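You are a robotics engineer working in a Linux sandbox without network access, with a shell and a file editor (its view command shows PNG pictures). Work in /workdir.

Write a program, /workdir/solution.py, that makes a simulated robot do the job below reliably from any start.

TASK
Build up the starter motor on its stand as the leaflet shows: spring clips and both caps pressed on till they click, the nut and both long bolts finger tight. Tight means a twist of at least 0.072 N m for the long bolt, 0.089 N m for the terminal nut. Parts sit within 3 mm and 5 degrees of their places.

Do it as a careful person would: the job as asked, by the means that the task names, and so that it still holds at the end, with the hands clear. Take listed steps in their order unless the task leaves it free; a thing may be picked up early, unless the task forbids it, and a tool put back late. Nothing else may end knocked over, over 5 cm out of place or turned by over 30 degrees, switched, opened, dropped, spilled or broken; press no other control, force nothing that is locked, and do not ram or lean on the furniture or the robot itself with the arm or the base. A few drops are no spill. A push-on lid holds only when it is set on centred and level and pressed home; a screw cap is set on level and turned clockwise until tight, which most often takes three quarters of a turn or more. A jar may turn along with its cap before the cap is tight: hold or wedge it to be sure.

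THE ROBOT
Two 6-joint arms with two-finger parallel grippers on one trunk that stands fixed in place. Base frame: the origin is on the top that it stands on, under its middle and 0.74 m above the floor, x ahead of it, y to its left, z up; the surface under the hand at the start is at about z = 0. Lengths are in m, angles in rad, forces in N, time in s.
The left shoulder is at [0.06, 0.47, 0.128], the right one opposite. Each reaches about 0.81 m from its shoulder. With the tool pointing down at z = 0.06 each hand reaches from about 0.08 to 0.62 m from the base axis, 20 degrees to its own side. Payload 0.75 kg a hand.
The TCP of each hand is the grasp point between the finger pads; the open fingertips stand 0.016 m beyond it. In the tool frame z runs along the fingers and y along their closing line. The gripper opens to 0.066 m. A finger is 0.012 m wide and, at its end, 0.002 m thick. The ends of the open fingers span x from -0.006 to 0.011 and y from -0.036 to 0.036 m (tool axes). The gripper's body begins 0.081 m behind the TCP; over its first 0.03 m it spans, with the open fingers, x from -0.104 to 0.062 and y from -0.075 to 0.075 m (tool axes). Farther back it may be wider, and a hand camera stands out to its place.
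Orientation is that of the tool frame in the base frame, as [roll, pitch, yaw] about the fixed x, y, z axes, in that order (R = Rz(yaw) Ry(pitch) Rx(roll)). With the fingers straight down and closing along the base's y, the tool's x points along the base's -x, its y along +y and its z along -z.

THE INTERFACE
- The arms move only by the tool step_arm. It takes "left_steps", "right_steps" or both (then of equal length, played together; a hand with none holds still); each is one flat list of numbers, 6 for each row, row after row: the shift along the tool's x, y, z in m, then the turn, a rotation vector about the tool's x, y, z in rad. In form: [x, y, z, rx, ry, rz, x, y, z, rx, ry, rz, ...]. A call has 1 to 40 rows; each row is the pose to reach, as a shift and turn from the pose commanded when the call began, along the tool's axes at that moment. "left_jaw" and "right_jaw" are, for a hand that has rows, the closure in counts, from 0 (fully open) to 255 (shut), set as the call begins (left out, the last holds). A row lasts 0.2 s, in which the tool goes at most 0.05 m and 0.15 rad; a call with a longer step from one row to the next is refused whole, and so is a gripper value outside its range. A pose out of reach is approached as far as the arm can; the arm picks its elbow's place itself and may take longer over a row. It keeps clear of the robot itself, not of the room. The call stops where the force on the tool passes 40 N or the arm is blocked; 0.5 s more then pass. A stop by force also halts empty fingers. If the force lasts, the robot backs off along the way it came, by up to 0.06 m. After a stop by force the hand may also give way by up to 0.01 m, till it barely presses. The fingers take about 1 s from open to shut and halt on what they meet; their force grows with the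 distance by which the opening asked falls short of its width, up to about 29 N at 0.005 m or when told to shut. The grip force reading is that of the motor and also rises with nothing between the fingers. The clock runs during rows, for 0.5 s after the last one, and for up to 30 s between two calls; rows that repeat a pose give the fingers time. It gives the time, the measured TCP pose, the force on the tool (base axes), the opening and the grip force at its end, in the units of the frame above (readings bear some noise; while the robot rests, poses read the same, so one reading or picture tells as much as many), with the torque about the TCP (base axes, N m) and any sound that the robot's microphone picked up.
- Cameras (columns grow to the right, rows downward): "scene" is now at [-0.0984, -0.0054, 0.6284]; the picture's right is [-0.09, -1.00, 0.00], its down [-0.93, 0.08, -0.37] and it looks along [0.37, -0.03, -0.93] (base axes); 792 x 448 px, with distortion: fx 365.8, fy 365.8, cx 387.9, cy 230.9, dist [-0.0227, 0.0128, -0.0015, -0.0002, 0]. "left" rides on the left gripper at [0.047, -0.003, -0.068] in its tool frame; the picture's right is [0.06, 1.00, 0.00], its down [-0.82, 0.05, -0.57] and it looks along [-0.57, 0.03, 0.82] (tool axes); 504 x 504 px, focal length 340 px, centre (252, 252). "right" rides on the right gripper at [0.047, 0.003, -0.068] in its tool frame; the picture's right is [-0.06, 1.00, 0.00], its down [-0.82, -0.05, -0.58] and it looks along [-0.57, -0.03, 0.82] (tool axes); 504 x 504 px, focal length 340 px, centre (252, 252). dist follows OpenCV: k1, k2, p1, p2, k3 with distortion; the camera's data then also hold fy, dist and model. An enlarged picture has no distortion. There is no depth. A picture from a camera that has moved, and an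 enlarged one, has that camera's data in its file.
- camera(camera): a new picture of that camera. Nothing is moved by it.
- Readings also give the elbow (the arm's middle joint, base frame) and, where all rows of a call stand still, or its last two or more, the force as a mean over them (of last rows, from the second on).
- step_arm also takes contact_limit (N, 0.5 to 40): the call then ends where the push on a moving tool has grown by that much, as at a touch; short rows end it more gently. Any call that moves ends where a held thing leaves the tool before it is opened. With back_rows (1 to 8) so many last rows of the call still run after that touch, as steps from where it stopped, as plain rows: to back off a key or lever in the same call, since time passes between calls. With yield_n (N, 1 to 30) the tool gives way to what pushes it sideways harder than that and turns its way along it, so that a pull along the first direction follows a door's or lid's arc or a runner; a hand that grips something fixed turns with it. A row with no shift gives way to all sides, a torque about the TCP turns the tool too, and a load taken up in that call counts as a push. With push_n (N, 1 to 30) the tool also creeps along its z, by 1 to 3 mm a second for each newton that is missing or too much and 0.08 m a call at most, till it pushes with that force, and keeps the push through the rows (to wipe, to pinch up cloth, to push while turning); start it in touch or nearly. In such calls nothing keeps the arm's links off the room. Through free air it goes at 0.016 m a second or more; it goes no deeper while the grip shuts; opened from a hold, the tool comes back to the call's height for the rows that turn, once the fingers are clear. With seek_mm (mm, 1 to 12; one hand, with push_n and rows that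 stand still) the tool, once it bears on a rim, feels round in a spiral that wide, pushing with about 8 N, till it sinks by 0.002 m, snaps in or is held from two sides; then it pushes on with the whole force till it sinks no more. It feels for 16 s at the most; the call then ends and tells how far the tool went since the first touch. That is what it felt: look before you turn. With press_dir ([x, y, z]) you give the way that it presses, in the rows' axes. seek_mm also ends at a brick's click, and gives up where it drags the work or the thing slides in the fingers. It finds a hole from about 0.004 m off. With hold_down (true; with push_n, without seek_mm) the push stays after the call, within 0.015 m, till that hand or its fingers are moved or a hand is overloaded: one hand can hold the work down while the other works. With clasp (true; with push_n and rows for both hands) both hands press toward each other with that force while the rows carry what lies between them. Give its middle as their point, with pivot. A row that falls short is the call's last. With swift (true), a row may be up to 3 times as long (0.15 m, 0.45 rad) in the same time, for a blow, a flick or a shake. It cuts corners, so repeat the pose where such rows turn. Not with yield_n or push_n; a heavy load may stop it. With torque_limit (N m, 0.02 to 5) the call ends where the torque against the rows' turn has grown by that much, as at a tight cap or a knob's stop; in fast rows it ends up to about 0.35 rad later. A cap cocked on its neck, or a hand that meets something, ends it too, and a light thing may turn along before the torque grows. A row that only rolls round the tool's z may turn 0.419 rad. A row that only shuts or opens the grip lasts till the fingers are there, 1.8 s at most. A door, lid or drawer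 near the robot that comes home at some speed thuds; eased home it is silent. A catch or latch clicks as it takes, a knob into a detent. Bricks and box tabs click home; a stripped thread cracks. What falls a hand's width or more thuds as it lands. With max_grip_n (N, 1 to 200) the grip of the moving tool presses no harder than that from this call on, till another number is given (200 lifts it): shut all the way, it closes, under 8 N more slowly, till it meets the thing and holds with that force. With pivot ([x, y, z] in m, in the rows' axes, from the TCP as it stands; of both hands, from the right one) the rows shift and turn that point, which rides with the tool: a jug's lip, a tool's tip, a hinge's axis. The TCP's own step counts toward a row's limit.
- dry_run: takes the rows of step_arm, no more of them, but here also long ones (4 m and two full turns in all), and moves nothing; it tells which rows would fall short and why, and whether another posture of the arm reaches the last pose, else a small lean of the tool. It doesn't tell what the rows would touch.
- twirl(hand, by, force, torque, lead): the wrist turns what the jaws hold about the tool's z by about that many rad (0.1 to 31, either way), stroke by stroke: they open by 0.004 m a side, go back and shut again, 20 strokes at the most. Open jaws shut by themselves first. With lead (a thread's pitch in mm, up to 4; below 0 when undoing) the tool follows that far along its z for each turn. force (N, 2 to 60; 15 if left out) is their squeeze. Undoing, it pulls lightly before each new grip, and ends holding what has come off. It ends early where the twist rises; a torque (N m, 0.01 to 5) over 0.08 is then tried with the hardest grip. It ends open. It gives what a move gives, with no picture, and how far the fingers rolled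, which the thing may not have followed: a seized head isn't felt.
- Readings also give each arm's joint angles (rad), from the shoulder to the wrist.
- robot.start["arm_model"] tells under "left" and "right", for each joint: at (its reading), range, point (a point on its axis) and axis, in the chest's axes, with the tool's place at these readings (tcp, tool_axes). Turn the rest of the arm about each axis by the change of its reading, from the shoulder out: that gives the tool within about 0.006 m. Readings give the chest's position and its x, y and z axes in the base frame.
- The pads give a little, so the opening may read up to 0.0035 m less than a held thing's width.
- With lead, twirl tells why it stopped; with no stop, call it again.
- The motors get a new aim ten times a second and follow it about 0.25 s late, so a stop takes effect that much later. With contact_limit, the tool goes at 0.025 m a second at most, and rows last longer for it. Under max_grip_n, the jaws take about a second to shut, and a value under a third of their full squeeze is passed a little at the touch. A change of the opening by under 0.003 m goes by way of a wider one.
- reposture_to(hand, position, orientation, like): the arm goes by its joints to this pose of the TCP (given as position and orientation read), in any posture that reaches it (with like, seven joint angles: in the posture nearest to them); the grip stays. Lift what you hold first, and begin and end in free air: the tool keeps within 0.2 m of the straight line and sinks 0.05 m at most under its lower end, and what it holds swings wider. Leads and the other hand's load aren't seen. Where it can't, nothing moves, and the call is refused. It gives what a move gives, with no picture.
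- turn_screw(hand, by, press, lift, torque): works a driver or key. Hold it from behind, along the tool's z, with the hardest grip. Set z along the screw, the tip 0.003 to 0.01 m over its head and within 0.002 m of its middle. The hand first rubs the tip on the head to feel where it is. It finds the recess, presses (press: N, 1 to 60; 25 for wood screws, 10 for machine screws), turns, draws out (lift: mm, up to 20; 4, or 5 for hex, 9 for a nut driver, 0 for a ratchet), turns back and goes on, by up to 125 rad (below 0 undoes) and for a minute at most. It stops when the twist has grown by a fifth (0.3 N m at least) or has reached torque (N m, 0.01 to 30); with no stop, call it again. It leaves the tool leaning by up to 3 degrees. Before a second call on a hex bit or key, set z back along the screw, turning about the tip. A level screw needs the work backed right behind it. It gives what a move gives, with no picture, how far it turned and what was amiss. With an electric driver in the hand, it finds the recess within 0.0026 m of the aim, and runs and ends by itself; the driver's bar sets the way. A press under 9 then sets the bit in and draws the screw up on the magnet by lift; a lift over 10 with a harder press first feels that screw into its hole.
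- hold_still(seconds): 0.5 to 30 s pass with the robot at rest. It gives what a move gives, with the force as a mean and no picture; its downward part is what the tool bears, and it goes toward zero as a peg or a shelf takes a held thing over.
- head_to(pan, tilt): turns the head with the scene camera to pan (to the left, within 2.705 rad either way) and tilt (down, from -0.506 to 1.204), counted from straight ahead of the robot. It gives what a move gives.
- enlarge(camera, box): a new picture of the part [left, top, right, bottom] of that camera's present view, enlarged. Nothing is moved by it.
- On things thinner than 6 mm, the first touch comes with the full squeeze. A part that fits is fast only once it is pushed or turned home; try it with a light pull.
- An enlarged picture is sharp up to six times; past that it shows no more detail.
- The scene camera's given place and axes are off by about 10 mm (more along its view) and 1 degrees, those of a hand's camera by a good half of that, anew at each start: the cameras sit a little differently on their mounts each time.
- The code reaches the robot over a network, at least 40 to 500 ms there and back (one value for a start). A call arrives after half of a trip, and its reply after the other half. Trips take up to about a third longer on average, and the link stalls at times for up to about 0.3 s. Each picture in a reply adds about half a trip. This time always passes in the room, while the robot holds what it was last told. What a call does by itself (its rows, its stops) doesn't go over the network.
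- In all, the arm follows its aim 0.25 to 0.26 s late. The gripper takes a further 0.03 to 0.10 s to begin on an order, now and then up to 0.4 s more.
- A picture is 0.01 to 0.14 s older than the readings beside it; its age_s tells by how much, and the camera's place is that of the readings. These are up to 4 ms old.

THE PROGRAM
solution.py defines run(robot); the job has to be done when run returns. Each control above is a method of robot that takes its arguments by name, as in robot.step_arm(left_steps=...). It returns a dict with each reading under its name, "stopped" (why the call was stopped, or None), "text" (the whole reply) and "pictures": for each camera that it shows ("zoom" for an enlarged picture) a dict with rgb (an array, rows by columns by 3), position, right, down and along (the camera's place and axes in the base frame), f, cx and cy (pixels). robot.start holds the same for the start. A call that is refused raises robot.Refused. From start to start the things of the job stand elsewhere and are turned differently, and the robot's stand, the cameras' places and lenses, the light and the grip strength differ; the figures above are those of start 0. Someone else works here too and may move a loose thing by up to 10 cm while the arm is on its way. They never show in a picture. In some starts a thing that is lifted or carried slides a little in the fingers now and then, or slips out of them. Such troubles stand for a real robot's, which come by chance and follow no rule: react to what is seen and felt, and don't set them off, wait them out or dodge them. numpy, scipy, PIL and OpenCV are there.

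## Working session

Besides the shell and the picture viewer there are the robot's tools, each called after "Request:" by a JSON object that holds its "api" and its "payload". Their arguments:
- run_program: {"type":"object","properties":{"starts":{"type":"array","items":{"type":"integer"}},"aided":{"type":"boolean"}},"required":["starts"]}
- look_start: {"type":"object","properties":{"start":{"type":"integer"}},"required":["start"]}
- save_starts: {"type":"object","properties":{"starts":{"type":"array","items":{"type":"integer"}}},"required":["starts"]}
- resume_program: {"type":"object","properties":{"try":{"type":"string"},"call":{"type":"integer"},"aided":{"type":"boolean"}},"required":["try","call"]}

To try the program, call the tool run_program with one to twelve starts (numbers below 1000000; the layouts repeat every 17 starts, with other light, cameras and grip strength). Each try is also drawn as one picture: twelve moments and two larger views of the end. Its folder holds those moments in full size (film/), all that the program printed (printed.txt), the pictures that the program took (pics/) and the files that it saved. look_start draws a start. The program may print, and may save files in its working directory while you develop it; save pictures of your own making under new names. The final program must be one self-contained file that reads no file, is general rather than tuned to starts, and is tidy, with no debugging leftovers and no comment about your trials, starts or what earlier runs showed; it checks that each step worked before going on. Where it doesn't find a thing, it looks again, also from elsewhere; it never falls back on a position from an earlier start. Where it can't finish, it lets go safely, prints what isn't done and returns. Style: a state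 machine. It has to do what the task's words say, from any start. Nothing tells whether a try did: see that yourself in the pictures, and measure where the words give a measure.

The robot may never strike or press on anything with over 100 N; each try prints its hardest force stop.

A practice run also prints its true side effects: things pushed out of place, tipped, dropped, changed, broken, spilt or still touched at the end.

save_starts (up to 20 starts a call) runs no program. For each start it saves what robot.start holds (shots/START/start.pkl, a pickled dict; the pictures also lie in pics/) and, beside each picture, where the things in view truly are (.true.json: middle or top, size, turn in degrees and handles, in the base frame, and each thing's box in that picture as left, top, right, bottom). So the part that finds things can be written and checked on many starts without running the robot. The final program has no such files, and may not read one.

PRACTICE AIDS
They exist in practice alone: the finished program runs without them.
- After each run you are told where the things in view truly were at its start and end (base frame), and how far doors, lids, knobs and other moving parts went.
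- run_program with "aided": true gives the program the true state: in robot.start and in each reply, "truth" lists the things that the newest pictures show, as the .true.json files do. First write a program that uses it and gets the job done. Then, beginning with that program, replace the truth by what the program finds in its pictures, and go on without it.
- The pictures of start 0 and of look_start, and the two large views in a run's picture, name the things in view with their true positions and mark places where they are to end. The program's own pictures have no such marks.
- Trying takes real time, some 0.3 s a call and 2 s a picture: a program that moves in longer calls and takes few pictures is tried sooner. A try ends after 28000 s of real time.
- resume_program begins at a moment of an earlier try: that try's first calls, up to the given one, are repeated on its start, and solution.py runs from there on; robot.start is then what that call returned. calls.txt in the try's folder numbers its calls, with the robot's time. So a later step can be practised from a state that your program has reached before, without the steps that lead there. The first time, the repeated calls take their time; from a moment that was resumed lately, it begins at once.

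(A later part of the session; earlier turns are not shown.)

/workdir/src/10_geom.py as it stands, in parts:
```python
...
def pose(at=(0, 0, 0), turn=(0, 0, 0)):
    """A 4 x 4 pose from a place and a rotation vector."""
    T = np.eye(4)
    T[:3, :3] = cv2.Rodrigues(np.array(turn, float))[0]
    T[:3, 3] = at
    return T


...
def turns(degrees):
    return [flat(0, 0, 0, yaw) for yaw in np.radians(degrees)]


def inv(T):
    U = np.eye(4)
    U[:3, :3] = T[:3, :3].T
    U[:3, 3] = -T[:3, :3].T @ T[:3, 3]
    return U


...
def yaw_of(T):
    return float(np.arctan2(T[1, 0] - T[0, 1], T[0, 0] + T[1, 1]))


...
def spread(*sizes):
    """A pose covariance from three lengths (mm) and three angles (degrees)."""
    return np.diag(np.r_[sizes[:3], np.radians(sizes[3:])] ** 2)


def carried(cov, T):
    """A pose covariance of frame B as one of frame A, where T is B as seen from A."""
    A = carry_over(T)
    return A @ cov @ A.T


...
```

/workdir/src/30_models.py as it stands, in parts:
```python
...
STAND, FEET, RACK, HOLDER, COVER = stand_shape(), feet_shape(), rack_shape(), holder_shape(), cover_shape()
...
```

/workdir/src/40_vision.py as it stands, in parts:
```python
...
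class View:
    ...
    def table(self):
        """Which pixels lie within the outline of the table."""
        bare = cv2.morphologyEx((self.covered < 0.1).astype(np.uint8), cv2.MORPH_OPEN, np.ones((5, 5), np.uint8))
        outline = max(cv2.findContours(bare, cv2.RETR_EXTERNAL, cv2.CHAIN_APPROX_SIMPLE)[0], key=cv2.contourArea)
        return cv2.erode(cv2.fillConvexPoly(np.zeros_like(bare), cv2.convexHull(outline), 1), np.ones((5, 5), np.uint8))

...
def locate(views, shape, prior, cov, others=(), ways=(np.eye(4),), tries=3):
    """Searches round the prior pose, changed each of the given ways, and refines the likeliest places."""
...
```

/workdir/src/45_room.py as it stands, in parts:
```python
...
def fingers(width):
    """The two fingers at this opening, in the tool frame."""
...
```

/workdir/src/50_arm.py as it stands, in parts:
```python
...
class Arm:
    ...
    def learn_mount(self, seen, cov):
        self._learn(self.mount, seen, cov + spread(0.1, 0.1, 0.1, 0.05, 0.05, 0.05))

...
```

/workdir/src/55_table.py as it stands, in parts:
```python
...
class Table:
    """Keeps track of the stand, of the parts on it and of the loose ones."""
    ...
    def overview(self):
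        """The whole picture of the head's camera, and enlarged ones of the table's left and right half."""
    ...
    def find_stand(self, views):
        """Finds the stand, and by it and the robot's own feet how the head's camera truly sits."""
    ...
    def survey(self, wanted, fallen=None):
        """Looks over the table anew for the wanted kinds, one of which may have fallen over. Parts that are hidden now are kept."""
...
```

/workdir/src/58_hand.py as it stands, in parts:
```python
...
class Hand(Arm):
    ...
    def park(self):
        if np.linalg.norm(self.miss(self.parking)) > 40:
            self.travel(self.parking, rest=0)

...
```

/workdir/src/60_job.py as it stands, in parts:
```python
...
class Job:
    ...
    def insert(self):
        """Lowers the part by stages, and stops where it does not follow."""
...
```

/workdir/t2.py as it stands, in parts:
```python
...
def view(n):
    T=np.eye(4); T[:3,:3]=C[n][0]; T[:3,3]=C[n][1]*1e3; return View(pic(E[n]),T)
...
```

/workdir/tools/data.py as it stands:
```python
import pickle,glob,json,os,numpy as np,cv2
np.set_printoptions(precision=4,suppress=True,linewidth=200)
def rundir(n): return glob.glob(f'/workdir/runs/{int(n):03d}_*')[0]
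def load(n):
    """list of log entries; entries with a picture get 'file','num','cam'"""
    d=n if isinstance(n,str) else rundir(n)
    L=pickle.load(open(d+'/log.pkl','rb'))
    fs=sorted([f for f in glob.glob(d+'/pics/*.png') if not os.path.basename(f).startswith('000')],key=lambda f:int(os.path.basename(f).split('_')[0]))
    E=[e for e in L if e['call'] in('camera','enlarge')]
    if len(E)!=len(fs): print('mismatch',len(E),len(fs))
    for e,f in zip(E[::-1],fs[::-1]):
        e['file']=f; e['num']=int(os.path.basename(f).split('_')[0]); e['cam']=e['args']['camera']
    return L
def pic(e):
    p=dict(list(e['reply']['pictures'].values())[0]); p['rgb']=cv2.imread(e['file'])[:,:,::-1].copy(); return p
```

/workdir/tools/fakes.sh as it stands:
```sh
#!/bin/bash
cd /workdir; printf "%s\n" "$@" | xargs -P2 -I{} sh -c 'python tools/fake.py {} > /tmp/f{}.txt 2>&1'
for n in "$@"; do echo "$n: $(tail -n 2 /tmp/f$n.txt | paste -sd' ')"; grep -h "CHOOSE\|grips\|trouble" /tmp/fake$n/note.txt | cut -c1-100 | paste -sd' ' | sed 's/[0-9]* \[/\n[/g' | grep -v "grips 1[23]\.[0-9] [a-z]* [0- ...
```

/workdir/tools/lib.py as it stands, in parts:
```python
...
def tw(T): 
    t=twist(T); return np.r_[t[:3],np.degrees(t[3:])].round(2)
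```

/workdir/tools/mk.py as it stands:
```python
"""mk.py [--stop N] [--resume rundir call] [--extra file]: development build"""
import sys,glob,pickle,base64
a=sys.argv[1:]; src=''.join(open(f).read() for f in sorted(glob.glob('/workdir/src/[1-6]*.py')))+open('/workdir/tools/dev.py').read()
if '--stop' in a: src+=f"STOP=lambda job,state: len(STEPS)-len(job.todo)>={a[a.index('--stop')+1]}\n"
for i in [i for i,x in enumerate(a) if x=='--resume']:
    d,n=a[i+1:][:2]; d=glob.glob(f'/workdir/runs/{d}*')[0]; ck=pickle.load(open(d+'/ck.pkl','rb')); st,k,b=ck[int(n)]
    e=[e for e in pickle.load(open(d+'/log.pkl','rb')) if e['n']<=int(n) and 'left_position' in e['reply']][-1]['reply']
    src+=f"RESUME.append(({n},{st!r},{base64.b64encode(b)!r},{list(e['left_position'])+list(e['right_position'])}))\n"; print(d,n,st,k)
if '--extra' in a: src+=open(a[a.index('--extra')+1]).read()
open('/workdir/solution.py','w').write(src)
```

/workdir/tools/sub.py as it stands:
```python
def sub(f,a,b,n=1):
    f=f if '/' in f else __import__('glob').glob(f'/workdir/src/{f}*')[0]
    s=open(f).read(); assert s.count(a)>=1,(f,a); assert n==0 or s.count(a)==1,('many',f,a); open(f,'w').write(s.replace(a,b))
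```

```bash
cd /workdir && cat > tools/surv_off.py <<'EOF'
"""stand finding with a camera that is further off"""
import sys; sys.path.insert(0,'/workdir/tools')
from lib import *
import time
log=lambda *a:None
class R:
    def __init__(s,pics): s.pics=pics; s.k=0
    def camera(s,camera,name='scene'): s.k+=1; return dict(pictures={name:s.pics[(s.k-1)%3]})
    def enlarge(s,camera,box): return s.camera(camera,'zoom')
rng=np.random.default_rng(0)
for a in sys.argv[2:]:
  for d in sorted(glob.glob(f'/workdir/runs/{a}*')):
    pics=[pic(e) for e in load(d) if 'file' in e and e['cam']=='scene'][:3]
    t=Table(R(pics)); V=t.overview(); C=V[0].T.copy(); t0=time.time(); t.find_stand(V); true=V[0].T.copy(); S=t.stand
    print(d[-11:],tw(inv(C)@true),round(time.time()-t0,1),end=' ')
    for k in range(int(sys.argv[1])):
        e=pose(np.r_[rng.normal(0,12,2),rng.choice([-50,-40,40,50])],np.radians(rng.normal(0,1.2,3)))
        t=Table(R(pics)); t.correction=true@e@inv(C); V=t.overview()
        try: t.find_stand(V); print(int(e[2,3]),round(np.linalg.norm((V[0].T-true)[:3,3]),1),round(np.linalg.norm((t.stand-S)[:3,3]),1),end=' | ')
        except Trouble as x: print(int(e[2,3]),x,end=' | ')
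    print()
EOF
python tools/surv_off.py 3 025 028 029
```

```text
025_start18 [ -5.34  -2.33 -26.97   1.03   0.33   0.79] 0.8 -40 0.2 0.0 | -50 0.2 0.1 | 40 4.7 5.5 | 
025_start29 [ 5.44  0.74 -3.32  0.89 -0.5   0.66] 0.7 -50 0.0 0.0 | -40 0.2 0.2 | 40 2.4 0.8 | 
025_start30 [-6.64 -5.52 -4.31  0.45 -0.27 -0.58] 0.7 -40 0.1 0.1 | -40 0.1 0.1 | -40 0.1 0.0 | 
025_start33 [-3.9   8.04  1.97 -0.11  0.32  0.32] 0.9 -50 0.2 0.0 | 50 0.1 0.1 | 50 0.0 0.0 | 
028_start35 [ 6.36 -5.11 -1.94  0.23 -0.42  0.26] 0.7 -50 the robot's feet are not to be seen | -40 6.5 3.7 | -40 0.6 0.2 | 
028_start46 [ 8.53  7.23  0.7   0.04 -0.17 -0.48] 0.7 -40 0.1 0.1 | 50 4.8 3.6 | -50 0.6 0.1 | 
028_start47 [ 5.98  0.52 -5.78  0.58  0.54 -0.24] 0.6 -50 1.8 0.5 | 50 10.0 11.6 | -50 1.9 0.5 | 
028_start50 [  4.22  -2.47 -11.72  -0.61   0.42  -1.04] 0.7 50 0.0 0.0 | -40 0.1 0.1 | -50 0.2 0.0 | 
029_start52 [ 5.91  5.53 11.27 -0.38 -0.22 -1.27] 0.7 50 0.3 0.1 | 40 0.2 0.1 | 50 6.2 3.7 | 
029_start63 [ 1.49 -8.56  9.95  0.04  0.74  0.13] 0.7 -40 0.0 0.0 | -40 0.0 0.0 | -50 0.1 0.1 | 
029_start64 [-8.64 -0.95 -3.1  -0.62  0.29  0.3 ] 0.6 40 0.2 0.1 | -40 0.3 0.3 | 50 0.1 0.2 | 
029_start67 [  4.86  -4.97 -11.15  -0.13  -0.86  -0.52] 0.7 -50 0.4 0.3 | 50 0.1 0.0 | 40 10.1 11.2 | 
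```

```bash
cd /workdir && python - <<'EOF'
import sys; sys.path.insert(0,'/workdir/tools')
from sub import sub
sub('55',"for z in (-15, 15)):","for z in (-39, -13, 13, 39)):")
sub('58','''        fit = locate([view], fingers(self.width), np.eye(4), carried(spread(5.5, 5.5, 5.5, 0.6, 0.6, 0.6), view.T),
                     ways=[pose(view.T[:3, 2] * depth) for depth in range(-15, 16, 3)], tries=10)
        log("fingers", self, view, fingers(self.width), fit, ())
        if fit.score > 0.72:
            self.learn_mount(inv(fit.seen) @ view.T, carried(fit.doubt, inv(view.T)))
        return fit.score > 0.72
''','''        fit = locate([view], fingers(self.width), np.eye(4), carried(spread(8, 8, 6, 0.6, 0.6, 0.6), view.T),
                     ways=[pose(view.T[:3, 2] * depth) for depth in range(-39, 40, 3)], tries=10)
        log("fingers", self, view, fingers(self.width), fit, ())
        if fit.score > 0.79:
            self.learn_mount(inv(fit.seen) @ view.T, carried(fit.doubt, inv(view.T)))
        return fit.score > 0.79
''')
sub('50',"[5.0] * 3, [0.009] * 3,","5, 5, 12, [0.009] * 3,")
EOF
python tools/surv_off.py 3 025 028 029; grep -n "trouble" runs/029_start{52,63,64}/note.txt
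```

```text
025_start18 [ -5.35  -2.4  -26.99   1.03   0.33   0.8 ] 1.5 -40 0.1 0.0 | -50 0.1 0.1 | 40 4.6 5.6 | 
025_start29 [ 5.42  0.97 -3.27  0.9  -0.49  0.66] 1.2 -50 0.2 0.0 | -40 0.1 0.1 | 40 1.5 0.5 | 
025_start30 [-6.61 -5.26 -4.28  0.47 -0.27 -0.59] 1.1 -40 0.4 0.0 | -40 0.3 0.2 | -40 0.2 0.1 | 
025_start33 [-3.9   8.03  1.96 -0.11  0.32  0.32] 1.5 -50 0.0 0.0 | 50 0.2 0.0 | 50 0.1 0.0 | 
028_start35 [ 6.36 -5.22 -1.97  0.22 -0.42  0.26] 1.3 -50 the robot's feet are not to be seen | -40 6.3 3.7 | -40 0.2 0.1 | 
028_start46 [ 8.52  7.2   0.69  0.04 -0.17 -0.48] 1.2 -40 0.0 0.0 | 50 4.9 3.6 | -50 0.0 0.0 | 
028_start47 [ 5.96  0.11 -5.9   0.55  0.54 -0.23] 1.2 -50 1.0 0.3 | 50 10.1 11.5 | -50 0.5 0.0 | 
028_start50 [  4.22  -2.43 -11.7   -0.61   0.42  -1.04] 1.2 50 1.5 0.4 | -40 0.1 0.1 | -50 0.1 0.0 | 
029_start52 [ 5.96  5.72 11.26 -0.37 -0.22 -1.28] 1.3 50 0.1 0.1 | 40 0.9 0.2 | 50 0.2 0.1 | 
029_start63 [ 1.49 -8.6   9.94  0.03  0.74  0.13] 1.3 -40 0.1 0.1 | -40 0.1 0.0 | -50 0.1 0.1 | 
029_start64 [-8.65 -0.75 -3.02 -0.61  0.29  0.3 ] 1.2 40 0.1 0.1 | -40 0.5 0.3 | 50 0.2 0.2 | 
029_start67 [  4.87  -4.74 -11.07  -0.11  -0.86  -0.52] 1.2 -50 0.5 0.3 | 50 0.2 0.0 | 40 10.4 11.2 | 
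runs/029_start52/note.txt:83:65   trouble the field housing is not where it was
runs/029_start52/note.txt:564:448   trouble the right arm stopped short: out of reach
runs/029_start63/note.txt:170:139   trouble the brush holder is not where it was
runs/029_start63/note.txt:550:424   trouble the right arm stopped short: out of reach
```

```bash
cd /workdir && cat > /tmp/s2.py <<'EOF'
import sys; sys.path.insert(0,'/workdir/tools')
from lib import *
import lib
lib.log=lambda *a:None
class R:
    def __init__(s,pics): s.pics=pics; s.k=0
    def camera(s,camera,name='scene'): s.k+=1; return dict(pictures={name:s.pics[(s.k-1)%3]})
    def enlarge(s,camera,box): return s.camera(camera,'zoom')
rng=np.random.default_rng(0)
real=lib.locate; F=[]
def loc(v,sh,*a,**k):
    f=real(v,sh,*a,**k)
    if sh is FEET: F.append(f)
    return f
lib.locate=loc
for a in sys.argv[2:]:
  for d in sorted(glob.glob(f'/workdir/runs/{a}*')):
    pics=[pic(e) for e in load(d) if 'file' in e and e['cam']=='scene'][:3]
    t=Table(R(pics)); V=t.overview(); C=V[0].T.copy(); t.find_stand(V); true=V[0].T.copy(); S=t.stand
    print(d[-11:],S[:2,3].round(1),round(np.degrees(yaw_of(S)),1),round(F[-1].score,2),tw(F[-1].T))
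    for k in range(int(sys.argv[1])):
        e=pose(np.r_[rng.normal(0,12,2),rng.choice([-50,-40,40,50])],np.radians(rng.normal(0,1.2,3)))
        t=Table(R(pics)); t.correction=true@e@inv(C); V=t.overview()
        try: t.find_stand(V); er=np.linalg.norm((t.stand-S)[:3,3])
        except Trouble as x: er=99
        if er>2: print('    ',tw(e),round(er,1),round(F[-1].score,2),tw(F[-1].T))
EOF
python /tmp/s2.py 3 025 028 029; sed -n 70,100p runs/029_start52/note.txt
```

```text
025_start18 [185.1   5.2] 0.0 0.64 [-4.05 -3.7  -0.61  0.04 -0.11  0.86]
     [  0.5  -27.9   40.    -1.5   -0.88  -0.65] 5.6 0.39 [19.66  4.56 -4.24  0.2  -0.13  0.62]
025_start29 [185.2   5.1] -0.1 0.65 [-7.9  -1.59 -0.76  0.12 -0.14  0.44]
025_start30 [185.3   5.2] 0.1 0.66 [-8.67 -8.08 -0.42  0.05 -0.09 -0.64]
025_start33 [185.2   5.2] 0.0 0.61 [ 7.97 -1.17 -0.7   0.01 -0.13  0.42]
028_start35 [184.6   5.3] -0.1 0.63 [-6.59  1.18 -1.82  0.07 -0.17  0.09]
     [ 19.    15.84 -50.    -2.64   0.06   0.82] 99 0.19 [-37.05 -19.95  -1.71  -0.13  -0.01   2.27]
     [ 12.05  -7.41 -40.     2.19  -1.58  -0.79] 3.7 0.47 [17.21 -1.67 -6.21  0.72 -0.23  1.68]
028_start46 [185.1   5.2] -0.0 0.64 [ 6.13  7.74 -0.62  0.1  -0.09 -0.51]
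     [-9.06 20.27 50.    1.89 -0.52 -0.88] 3.6 0.51 [20.43  8.7  -5.25  0.58 -0.75  1.26]
028_start47 [184.8   5.2] -0.1 0.61 [-3.86 12.44 -1.42  0.08 -0.22 -0.02]
     [-15.36  -8.56  50.     0.75  -2.7    0.46] 11.5 0.35 [27.66 36.82  2.05  0.7  -0.29  0.28]
028_start50 [185.    5.3] -0.0 0.65 [ 8.9  11.24 -1.03  0.09 -0.11 -0.82]
029_start52 [185.8   5.1] 0.1 0.68 [ 5.28  6.49  0.51  0.14 -0.   -1.27]
029_start63 [185.8   5.1] 0.1 0.69 [-12.     9.05   0.41   0.11  -0.04   0.39]
029_start64 [184.9   5.2] -0.0 0.6 [ 7.12 -6.19 -1.18  0.03 -0.09  0.38]
029_start67 [184.9   5.3] -0.1 0.65 [ 0.84 -3.39 -1.29  0.08 -0.16 -0.8 ]
     [-0.61 -3.4  40.    1.97 -1.54 -0.7 ] 11.2 0.36 [32.95  8.31  2.26  0.8  -0.21  0.95]
58 [104s] RELEASE 
61 [108s] VERIFY 
62     sight motor 0.65 376 [-0.  -0.1 -0.1 -0.  -0.1  0. ] ± [0.1 0.2 0.2 0.1 0.1]
62     sight PLATE 0.59 353 [-0.6 -0.3 -0.6  0.3  0.4 -0. ] ± [0.2 0.1 0.4 0.4 0.3]
62   verify felt [  0.7   0.    1.1  -0.1  -0.1 -60.1] seen [ -0.5   0.3  -0.7   0.5   0.1 -60.1] 
62 [108s] BOOK 
62 [108s] CHOOSE field housing
62 [108s] EXAMINE 
62 [108s] PLAN 
63   guard every row is in reach
63   grips 13.5 left 0.0 30 True
63 [108s] APPROACH 
65     sight HOUSING 0.02 248 [ 4.  -7.   0.1 -0.  -0.  -0.1] ± [1.2 1.  0.9 0.8 1.3]
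65   trouble the field housing is not where it was
65 [114s] RECOVER 
69 [118s] SURVEY 
73   survey []
73 [121s] CHOOSE field housing
73 [121s] EXAMINE 
75     lies 0/-98:0.79x318 89/60:0.32x147 90/-121:0.35x253 0/-98:0.79x318
75     sight HOUSING 0.79 318 [-0.1 -0.  -0.4  0.2 -0.   1. ] ± [0.7 0.3 0.8 0.2 0.2]
75   part [0. 0. 0. 0. 0. 0.] [-88.5 212.8  -0. ] 3 
75 [132s] PLAN 
76   guard every row is in reach
76   grips 13.5 left 0.0 30 True
76 [132s] APPROACH 
78     sight HOUSING 0.69 253 [ 0.8  0.1  0.2 -0.2 -0.1  0.1] ± [0.1 0.2 0.3 0.1 0.1]
78   part [ 0.7  0.3  0.  -0.1 -0.  -0. ] [-87.8 213.1  -0. ] 3 
78 [140s] GRASP 
81   lowered [-0.4 -0.2 -0. ]
82   grasped 9.0
```

```bash
cd /workdir && python - <<'EOF'
import sys; sys.path.insert(0,'/workdir/tools')
from sub import sub
sub('55',"spread(12, 12, 1, 0.2, 0.2, 1.2), ways=turns(range(-3, 4)), tries=5)","spread(20, 20, 1.5, 0.3, 0.3, 1.2), ways=turns(range(-4, 5)), tries=8)")
EOF
python /tmp/s2.py 3 025 028 029 | grep -v start; sed -n 545,590p runs/029_start52/note.txt | cut -c1-260; echo; sed -n 535,575p runs/029_start63/note.txt | cut -c1-260
```

```text
     [  0.5  -27.9   40.    -1.5   -0.88  -0.65] 3.7 0.52 [24.92  2.61 -5.33  0.7  -0.87  1.25]
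     [ 12.05  -7.41 -40.     2.19  -1.58  -0.79] 3.9 0.52 [17.05 -1.54 -7.08  0.7  -1.08  1.56]
     [-13.09 -15.33 -40.     0.76   0.7    1.55] 3.4 0.64 [ 6.77 13.03 -4.59 -0.44  0.02 -1.97]
     [  3.    12.38 -50.     0.19  -0.7   -1.61] 3.8 0.66 [-29.23   5.39  -0.5    0.12  -0.17   1.48]
     [-15.36  -8.56  50.     0.75  -2.7    0.46] 10.7 0.37 [32.46 33.42  3.96  1.17  0.06  1.03]
     [ 10.13   0.91 -40.    -0.16  -0.92  -1.71] 3.8 0.65 [-17.86   1.    -1.03   0.12  -0.14   1.68]
     [  3.1   -6.82 -50.    -1.24  -1.25   0.32] 3.6 0.66 [-25.82  16.46  -1.12   0.07  -0.14  -0.16]
     [-0.6   1.04 40.    1.98  1.1   1.28] 11.4 0.37 [ 27.11 -17.02  -0.48   1.22  -0.16  -1.86]
     [-0.61 -3.4  40.    1.97 -1.54 -0.7 ] 10.2 0.38 [40.77  3.39  2.77  1.9   0.67  2.29]
429 [761s] RELEASE 
432 [765s] VERIFY 
433     sight motor 0.47 1183 [-0.2  0.1  0.   0.   0.   0. ] ± [0.2 0.3 0.2 0.1 0.1]
433     sight CLIP 0.6 203 [-0.1  0.1  1.   0.  -2.4  0.4] ± [0.3 0.1 0.9 0.5 0.6]
433   verify felt [  0.1  -0.3  -0.2   0.2   0.5 179.9] seen [  -0.1   -0.     0.8    2.3    2.3 -179.7] 
433 [765s] BOOK 
433 [765s] CHOOSE spring clip
433 [765s] EXAMINE 
433 [765s] PLAN 
436   guard right hand would fall short: row 7, 8 (row 7: the arm would meet the robot's body; short by 0.009 m and 0.0 rad; no clear posture reaches the last pose from here; it does with the tool turned by [-0.262, -0.035, 0.035] rad about the base axes)
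438   guard right hand would fall short: row 7, 8 (row 7: the arm would meet the robot's body; short by 0.008 m and 0.0 rad; no clear posture reaches the last pose from here; it does with the tool turned by [-0.262, -0.035, 0.035] rad about the base axes)
440   guard right hand would fall short: row 7, 8 (row 7: the arm would meet the robot's body; short by 0.029 m and 0.0 rad; another posture of the arm reaches the last pose)
441   guard right hand would fall short: row 7, 8 (row 7: the arm would meet the robot's body; short by 0.037 m and 0.0 rad; no clear posture reaches the last pose from here; it does with the tool turned by [-0.262, -0.035, 0.035] rad about the base axes)
443   guard every row is in reach
445   guard right hand would fall short: row 7, 8 (row 7: the arm would meet the robot's body; short by 0.034 m and 0.0 rad; no clear posture reaches the last pose from here; it does with the tool turned by [0.087, 0.227, -0.105] rad about the base axes)
446   guard every row is in reach
446   grips -3.1 right 22.9 40 False
446 [779s] APPROACH 
447   said: right hand out of reach, approached as far as the arm can: row 6 (row 6: the arm would meet the robot's body; short by 0.011 m and 0.0 rad)
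448   trouble the right arm stopped short: out of reach
448 [783s] RECOVER 
452 [787s] SURVEY 
456   survey []
456 [789s] CHOOSE spring clip
456 [789s] EXAMINE 
456 [789s] PLAN 
458   guard right hand would fall short: row 7, 8 (row 7: the arm would meet the robot's body; short by 0.009 m and 0.0 rad; no clear posture reaches the last pose from here; it does with the tool turned by [-0.262, -0.035, 0.035] rad about the base axes)
460   guard right hand would fall short: row 7, 8 (row 7: the arm would meet the robot's body; short by 0.008 m and 0.0 rad; no clear posture reaches the last pose from here; it does with the tool turned by [-0.262, -0.035, 0.035] rad about the base axes)
462   guard right hand would fall short: row 7, 8 (row 7: the arm would meet the robot's body; short by 0.026 m and 0.0 rad; another posture of the arm reaches the last pose)
463   guard right hand would fall short: row 7, 8 (row 7: the arm would meet the robot's body; short by 0.035 m and 0.0 rad; no clear posture reaches the last pose from here; it does with the tool turned by [-0.262, -0.035, 0.035] rad about the base axes)
465   guard every row is in reach
467   guard right hand would fall short: row 7, 8 (row 7: the arm would meet the robot's body; short by 0.035 m and 0.0 rad; no clear posture reaches the last pose from here; it does with the tool turned by [0.087, 0.227, -0.105] rad about the base axes)
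469   guard right hand would fall short: row 8 (row 8: the arm would meet the robot's body; short by 0.006 m and 0.0 rad; no clear posture reaches the last pose from here; it does with the tool turned by [0.157, 0.209, -0.052] rad about the base axes)
470   guard every row is in reach
470   grips -3.9 right 11.5 66.0 False
470 [810s] APPROACH 
472     sight CLIP 0.63 131 [ 2.5 -2.8 -0.6  0.1  0.1  0.6] ± [0.2 0.2 1.  0.5 0.5]
472   part [ 2.5 -2.7 -0.1  0.   0.   0.6] [  -7.2 -404.2   -0.1] 53 
472 [813s] GRASP 
475   lowered [ 0.3 -0.6  0.7]
476   grasped 19.0
477 [821s] SET_DOWN 
478   guard every row is in reach
478   landing [ 167.2 -255.9   24.5] 11.5 0.2
482   lowered [ 0.2 -0.7 -0.1]
486 [838s] EXAMINE 

416 [649s] VERIFY 
417     sight motor 0.51 1130 [-0.2 -0.1  0.1  0.1  0.1 -0.1] ± [0.2 0.3 0.2 0.1 0.1]
417     sight CLIP 0.51 206 [-0.7 -0.2  1.6 -0.4 -1.  -0.5] ± [0.4 0.1 0.9 0.5 0.6]
417   verify felt [ -0.1  -0.5   0.4  -0.1  -0.2 179.9] seen [ -0.2  -0.5   1.1  -1.4  -0.7 179.4] 
417 [649s] BOOK 
417 [649s] CHOOSE spring clip
417 [649s] EXAMINE 
417 [649s] PLAN 
420   guard every row is in reach
420   grips -12.7 right 34.4 66.0 False
420 [655s] APPROACH 
422     sight CLIP 0.66 110 [ 0.2  0.3 -1.2  0.   0.6  2.8] ± [0.2 0.4 1.1 1.2 0.5]
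422   part [ 0.6  0.3 -0.1  0.   0.1  2.8] [-128.1 -359.7   -0.1] 83 
422 [658s] GRASP 
423   said: right hand out of reach, approached as far as the arm can: row 2 (row 2: the arm would meet the robot's body; short by 0.007 m and 0.017 rad)
424   trouble the right arm stopped short: out of reach
424 [660s] RECOVER 
428 [663s] SURVEY 
432   survey []
432 [666s] CHOOSE spring clip
432 [666s] EXAMINE 
435     lies 1/71:0.60x243 88/171:0.37x286 90/-99:0.42x261 90/172:0.38x285 90/-10:0.35x279 179/-8:0.40x255 1/73:0.60x240
435     sight CLIP 0.58 241 [ 0.2 -0.1 -0.2  0.   0.1 -0. ] ± [0.8 0.1 0.9 0.5 0.8]
435   part [0. 0. 0. 0. 0. 0.] [-128.1 -360.3   -0. ] 81 
435 [682s] PLAN 
436   guard right hand would fall short: row 7, 8 (row 7: the arm would meet the robot's body; short by 0.041 m and 0.0 rad; another posture of the arm reaches the last pose)
437   guard right hand would fall short: row 7, 8 (row 7: the arm would meet the robot's body; short by 0.041 m and 0.0 rad; no clear posture reaches the last pose from here; it does with the tool turned by [-0.157, -0.209, 0.035] rad about the base axes)
438   guard every row is in reach
438   grips -16.5 right 34.4 66.0 False
438 [682s] APPROACH 
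440     sight CLIP 0.65 110 [ 0.8  0.1 -0.5 -0.1  0.2  0.9] ± [0.2 0.4 1.1 1.1 0.5]
440   part [ 1.   0.1 -0.  -0.   0.   1. ] [-128.1 -359.3   -0.1] 82 
440 [691s] GRASP 
443   lowered [-0.2 -0.7  0.9]
444   grasped 16.9
445 [697s] SET_DOWN 
446   guard every row is in reach
446   landing [ 120.  -225.8   23.1] 34.4 0.2
450   lowered [-0.7 -0.3 -0.7]
454 [712s] EXAMINE 
456     lies 2/-145:0.66x240 91/21:0.37x261 89/-162:0.35x242 91/21:0.43x257 90/-159:0.45x236 179/18:0.49x256 2/-146:0.66x240
```

```bash
cd /workdir && python - <<'EOF'
import sys; sys.path.insert(0,'/workdir/tools')
from sub import sub
sub('55',"spread(20, 20, 1.5, 0.3, 0.3, 1.2), ways=turns(range(-4, 5)), tries=8)","spread(18, 18, 1, 0.2, 0.2, 1.2), ways=turns(range(-4, 5)), tries=8)")
EOF
python /tmp/s2.py 3 025 028 029; grep -n "pressed\|said\|twisted\|POKE\|unclicked" runs/029_start63/note.txt | cut -c1-150 | tail -60
```

```text
025_start18 [185.2   5.2] 0.0 0.64 [-4.12 -3.7  -0.62  0.04 -0.12  0.86]
     [  0.5  -27.9   40.    -1.5   -0.88  -0.65] 3.7 0.51 [24.78  2.63 -4.91  0.67 -0.67  1.24]
025_start29 [185.2   5.1] -0.1 0.64 [-7.89 -1.59 -0.78  0.13 -0.14  0.44]
025_start30 [185.3   5.1] 0.1 0.66 [-8.71 -8.08 -0.38  0.06 -0.1  -0.64]
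025_start33 [185.    5.2] 0.0 0.6 [ 8.13 -1.2  -0.85  0.01 -0.07  0.42]
028_start35 [184.9   5.2] -0.1 0.63 [-6.81  1.18 -1.53  0.12 -0.22  0.13]
     [ 19.    15.84 -50.    -2.64   0.06   0.82] 4.4 0.49 [-61.01 -12.23  -5.02  -0.6   -0.19  -1.09]
028_start46 [185.3   5.2] -0.0 0.65 [ 5.94  7.75 -0.44  0.12 -0.13 -0.49]
     [-9.06 20.27 50.    1.89 -0.52 -0.88] 3.5 0.51 [20.52  8.87 -5.25  0.53 -0.79  1.23]
028_start47 [184.8   5.2] -0.1 0.61 [-3.83 12.44 -1.44  0.09 -0.22 -0.01]
     [-15.36  -8.56  50.     0.75  -2.7    0.46] 8.6 0.35 [32.76 35.93  2.    0.79 -0.21  0.92]
028_start50 [185.    5.3] -0.0 0.65 [ 8.9  11.24 -1.03  0.09 -0.12 -0.82]
029_start52 [185.8   5.6] 0.1 0.66 [ 5.23  5.97 -3.72 -0.42  0.12 -1.26]
029_start63 [185.8   5.2] 0.1 0.69 [-11.95   9.05   0.33   0.09  -0.03   0.37]
029_start64 [184.9   5.3] -0.0 0.61 [ 7.07 -6.19 -1.15  0.03 -0.1   0.38]
     [-0.6   1.04 40.    1.98  1.1   1.28] 3.8 0.47 [ 35.37 -14.18  -4.73   0.81  -0.23  -1.15]
029_start67 [185.    5.2] -0.1 0.65 [ 0.66 -3.39 -1.08  0.12 -0.2  -0.77]
     [-0.61 -3.4  40.    1.97 -1.54 -0.7 ] 7.6 0.38 [40.99  7.17  0.93  1.1   0.02  1.92]
268:236   twisted 2.0 12.3
269:237   twisted 4.0 12.2
270:238   twisted 15.0 12.2
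271:239   twisted 22.0 12.2
439:348   said: heard: snap
440:348   pressed 5 [201.1  21.  174.2] 15.1 1
474:369   said: heard: snap
475:369   pressed 5 [171.9  19.9 173.8] 15.3 1
531:412   pressed 5 [172.3  -7.4 174.8] 15.5 0
532:413   said: heard: snap
533:413   pressed 8 [172.   -7.9 173.5] 15.5 1
549:423   said: right hand out of reach, approached as far as the arm can: row 2 (row 2: the arm would meet the robot's body; short by 0.007 m and 0.0
608:474   said: heard: snap
609:474   pressed 5 [200.7  -8.9 174. ] 15.4 1
754:605   twisted 10.0 9.0
755:606   twisted 15.0 9.0
826:685   twisted 10.0 9.3
827:686   twisted 10.0 9.3
828:687   twisted 11.0 9.3
829:688   twisted 13.0 9.3
830:689   twisted 20.0 9.3
862:709   pressed 5 [186.9 -76.5 165.5] 13.8 0
863:710   pressed 8 [186.9 -76.4 165.3] 13.8 0
864:711   said: heard: snap
865:711   pressed 11 [187.3 -76.6 164.3] 13.8 1
903:734   pressed 5 [185.8   9.2 203.7] 25.3 0
904:735   said: heard: snap
905:735   pressed 8 [185.9   8.7 203.1] 25.3 1
```

```bash
cd /workdir && python - <<'EOF'
import sys; sys.path.insert(0,'/workdir/tools')
from sub import sub
sub('50','''        self.x = np.zeros(25)
        self.P = np.diag(np.r_[2.5, 2.5, 1.5, 0.005, [0.02] * 3, [0.04] * 3, [0.004] * 3,
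                               5, 5, 12, [0.009] * 3, [self.PLAY_SIZE] * 6] ** 2)
        self.heading,''','''        self.unlearn()
        self.heading,''')
sub('50','''    def _read_pose(self, reply):''','''    def unlearn(self):
        """Takes the readings as they come again, with all their doubt."""
        self.x, self.calibrated = np.zeros(25), False
        self.P = np.diag(np.r_[2.5, 2.5, 1.5, 0.005, [0.02] * 3, [0.04] * 3, [0.004] * 3,
                               5, 5, 12, [0.009] * 3, [self.PLAY_SIZE] * 6] ** 2)

    def _read_pose(self, reply):''')
sub('58','''        self.calibrated = False
        self.parking''','''        self.parking''')
sub('60','''            hand.park()
        self.table.survey([step''','''            hand.park()
        if self.failures > 5 and self.part:
            self.hand.unlearn()
        self.table.survey([step''')
EOF
timeout 500 tools/fakes.sh 2 2>&1 | tail -5; python tools/mk.py
```

```text
2: The motor is built up. 582 calls 69 s
[875s] CHOOSE red cap 545   grips 11.5 right 11.5 35 True 
```

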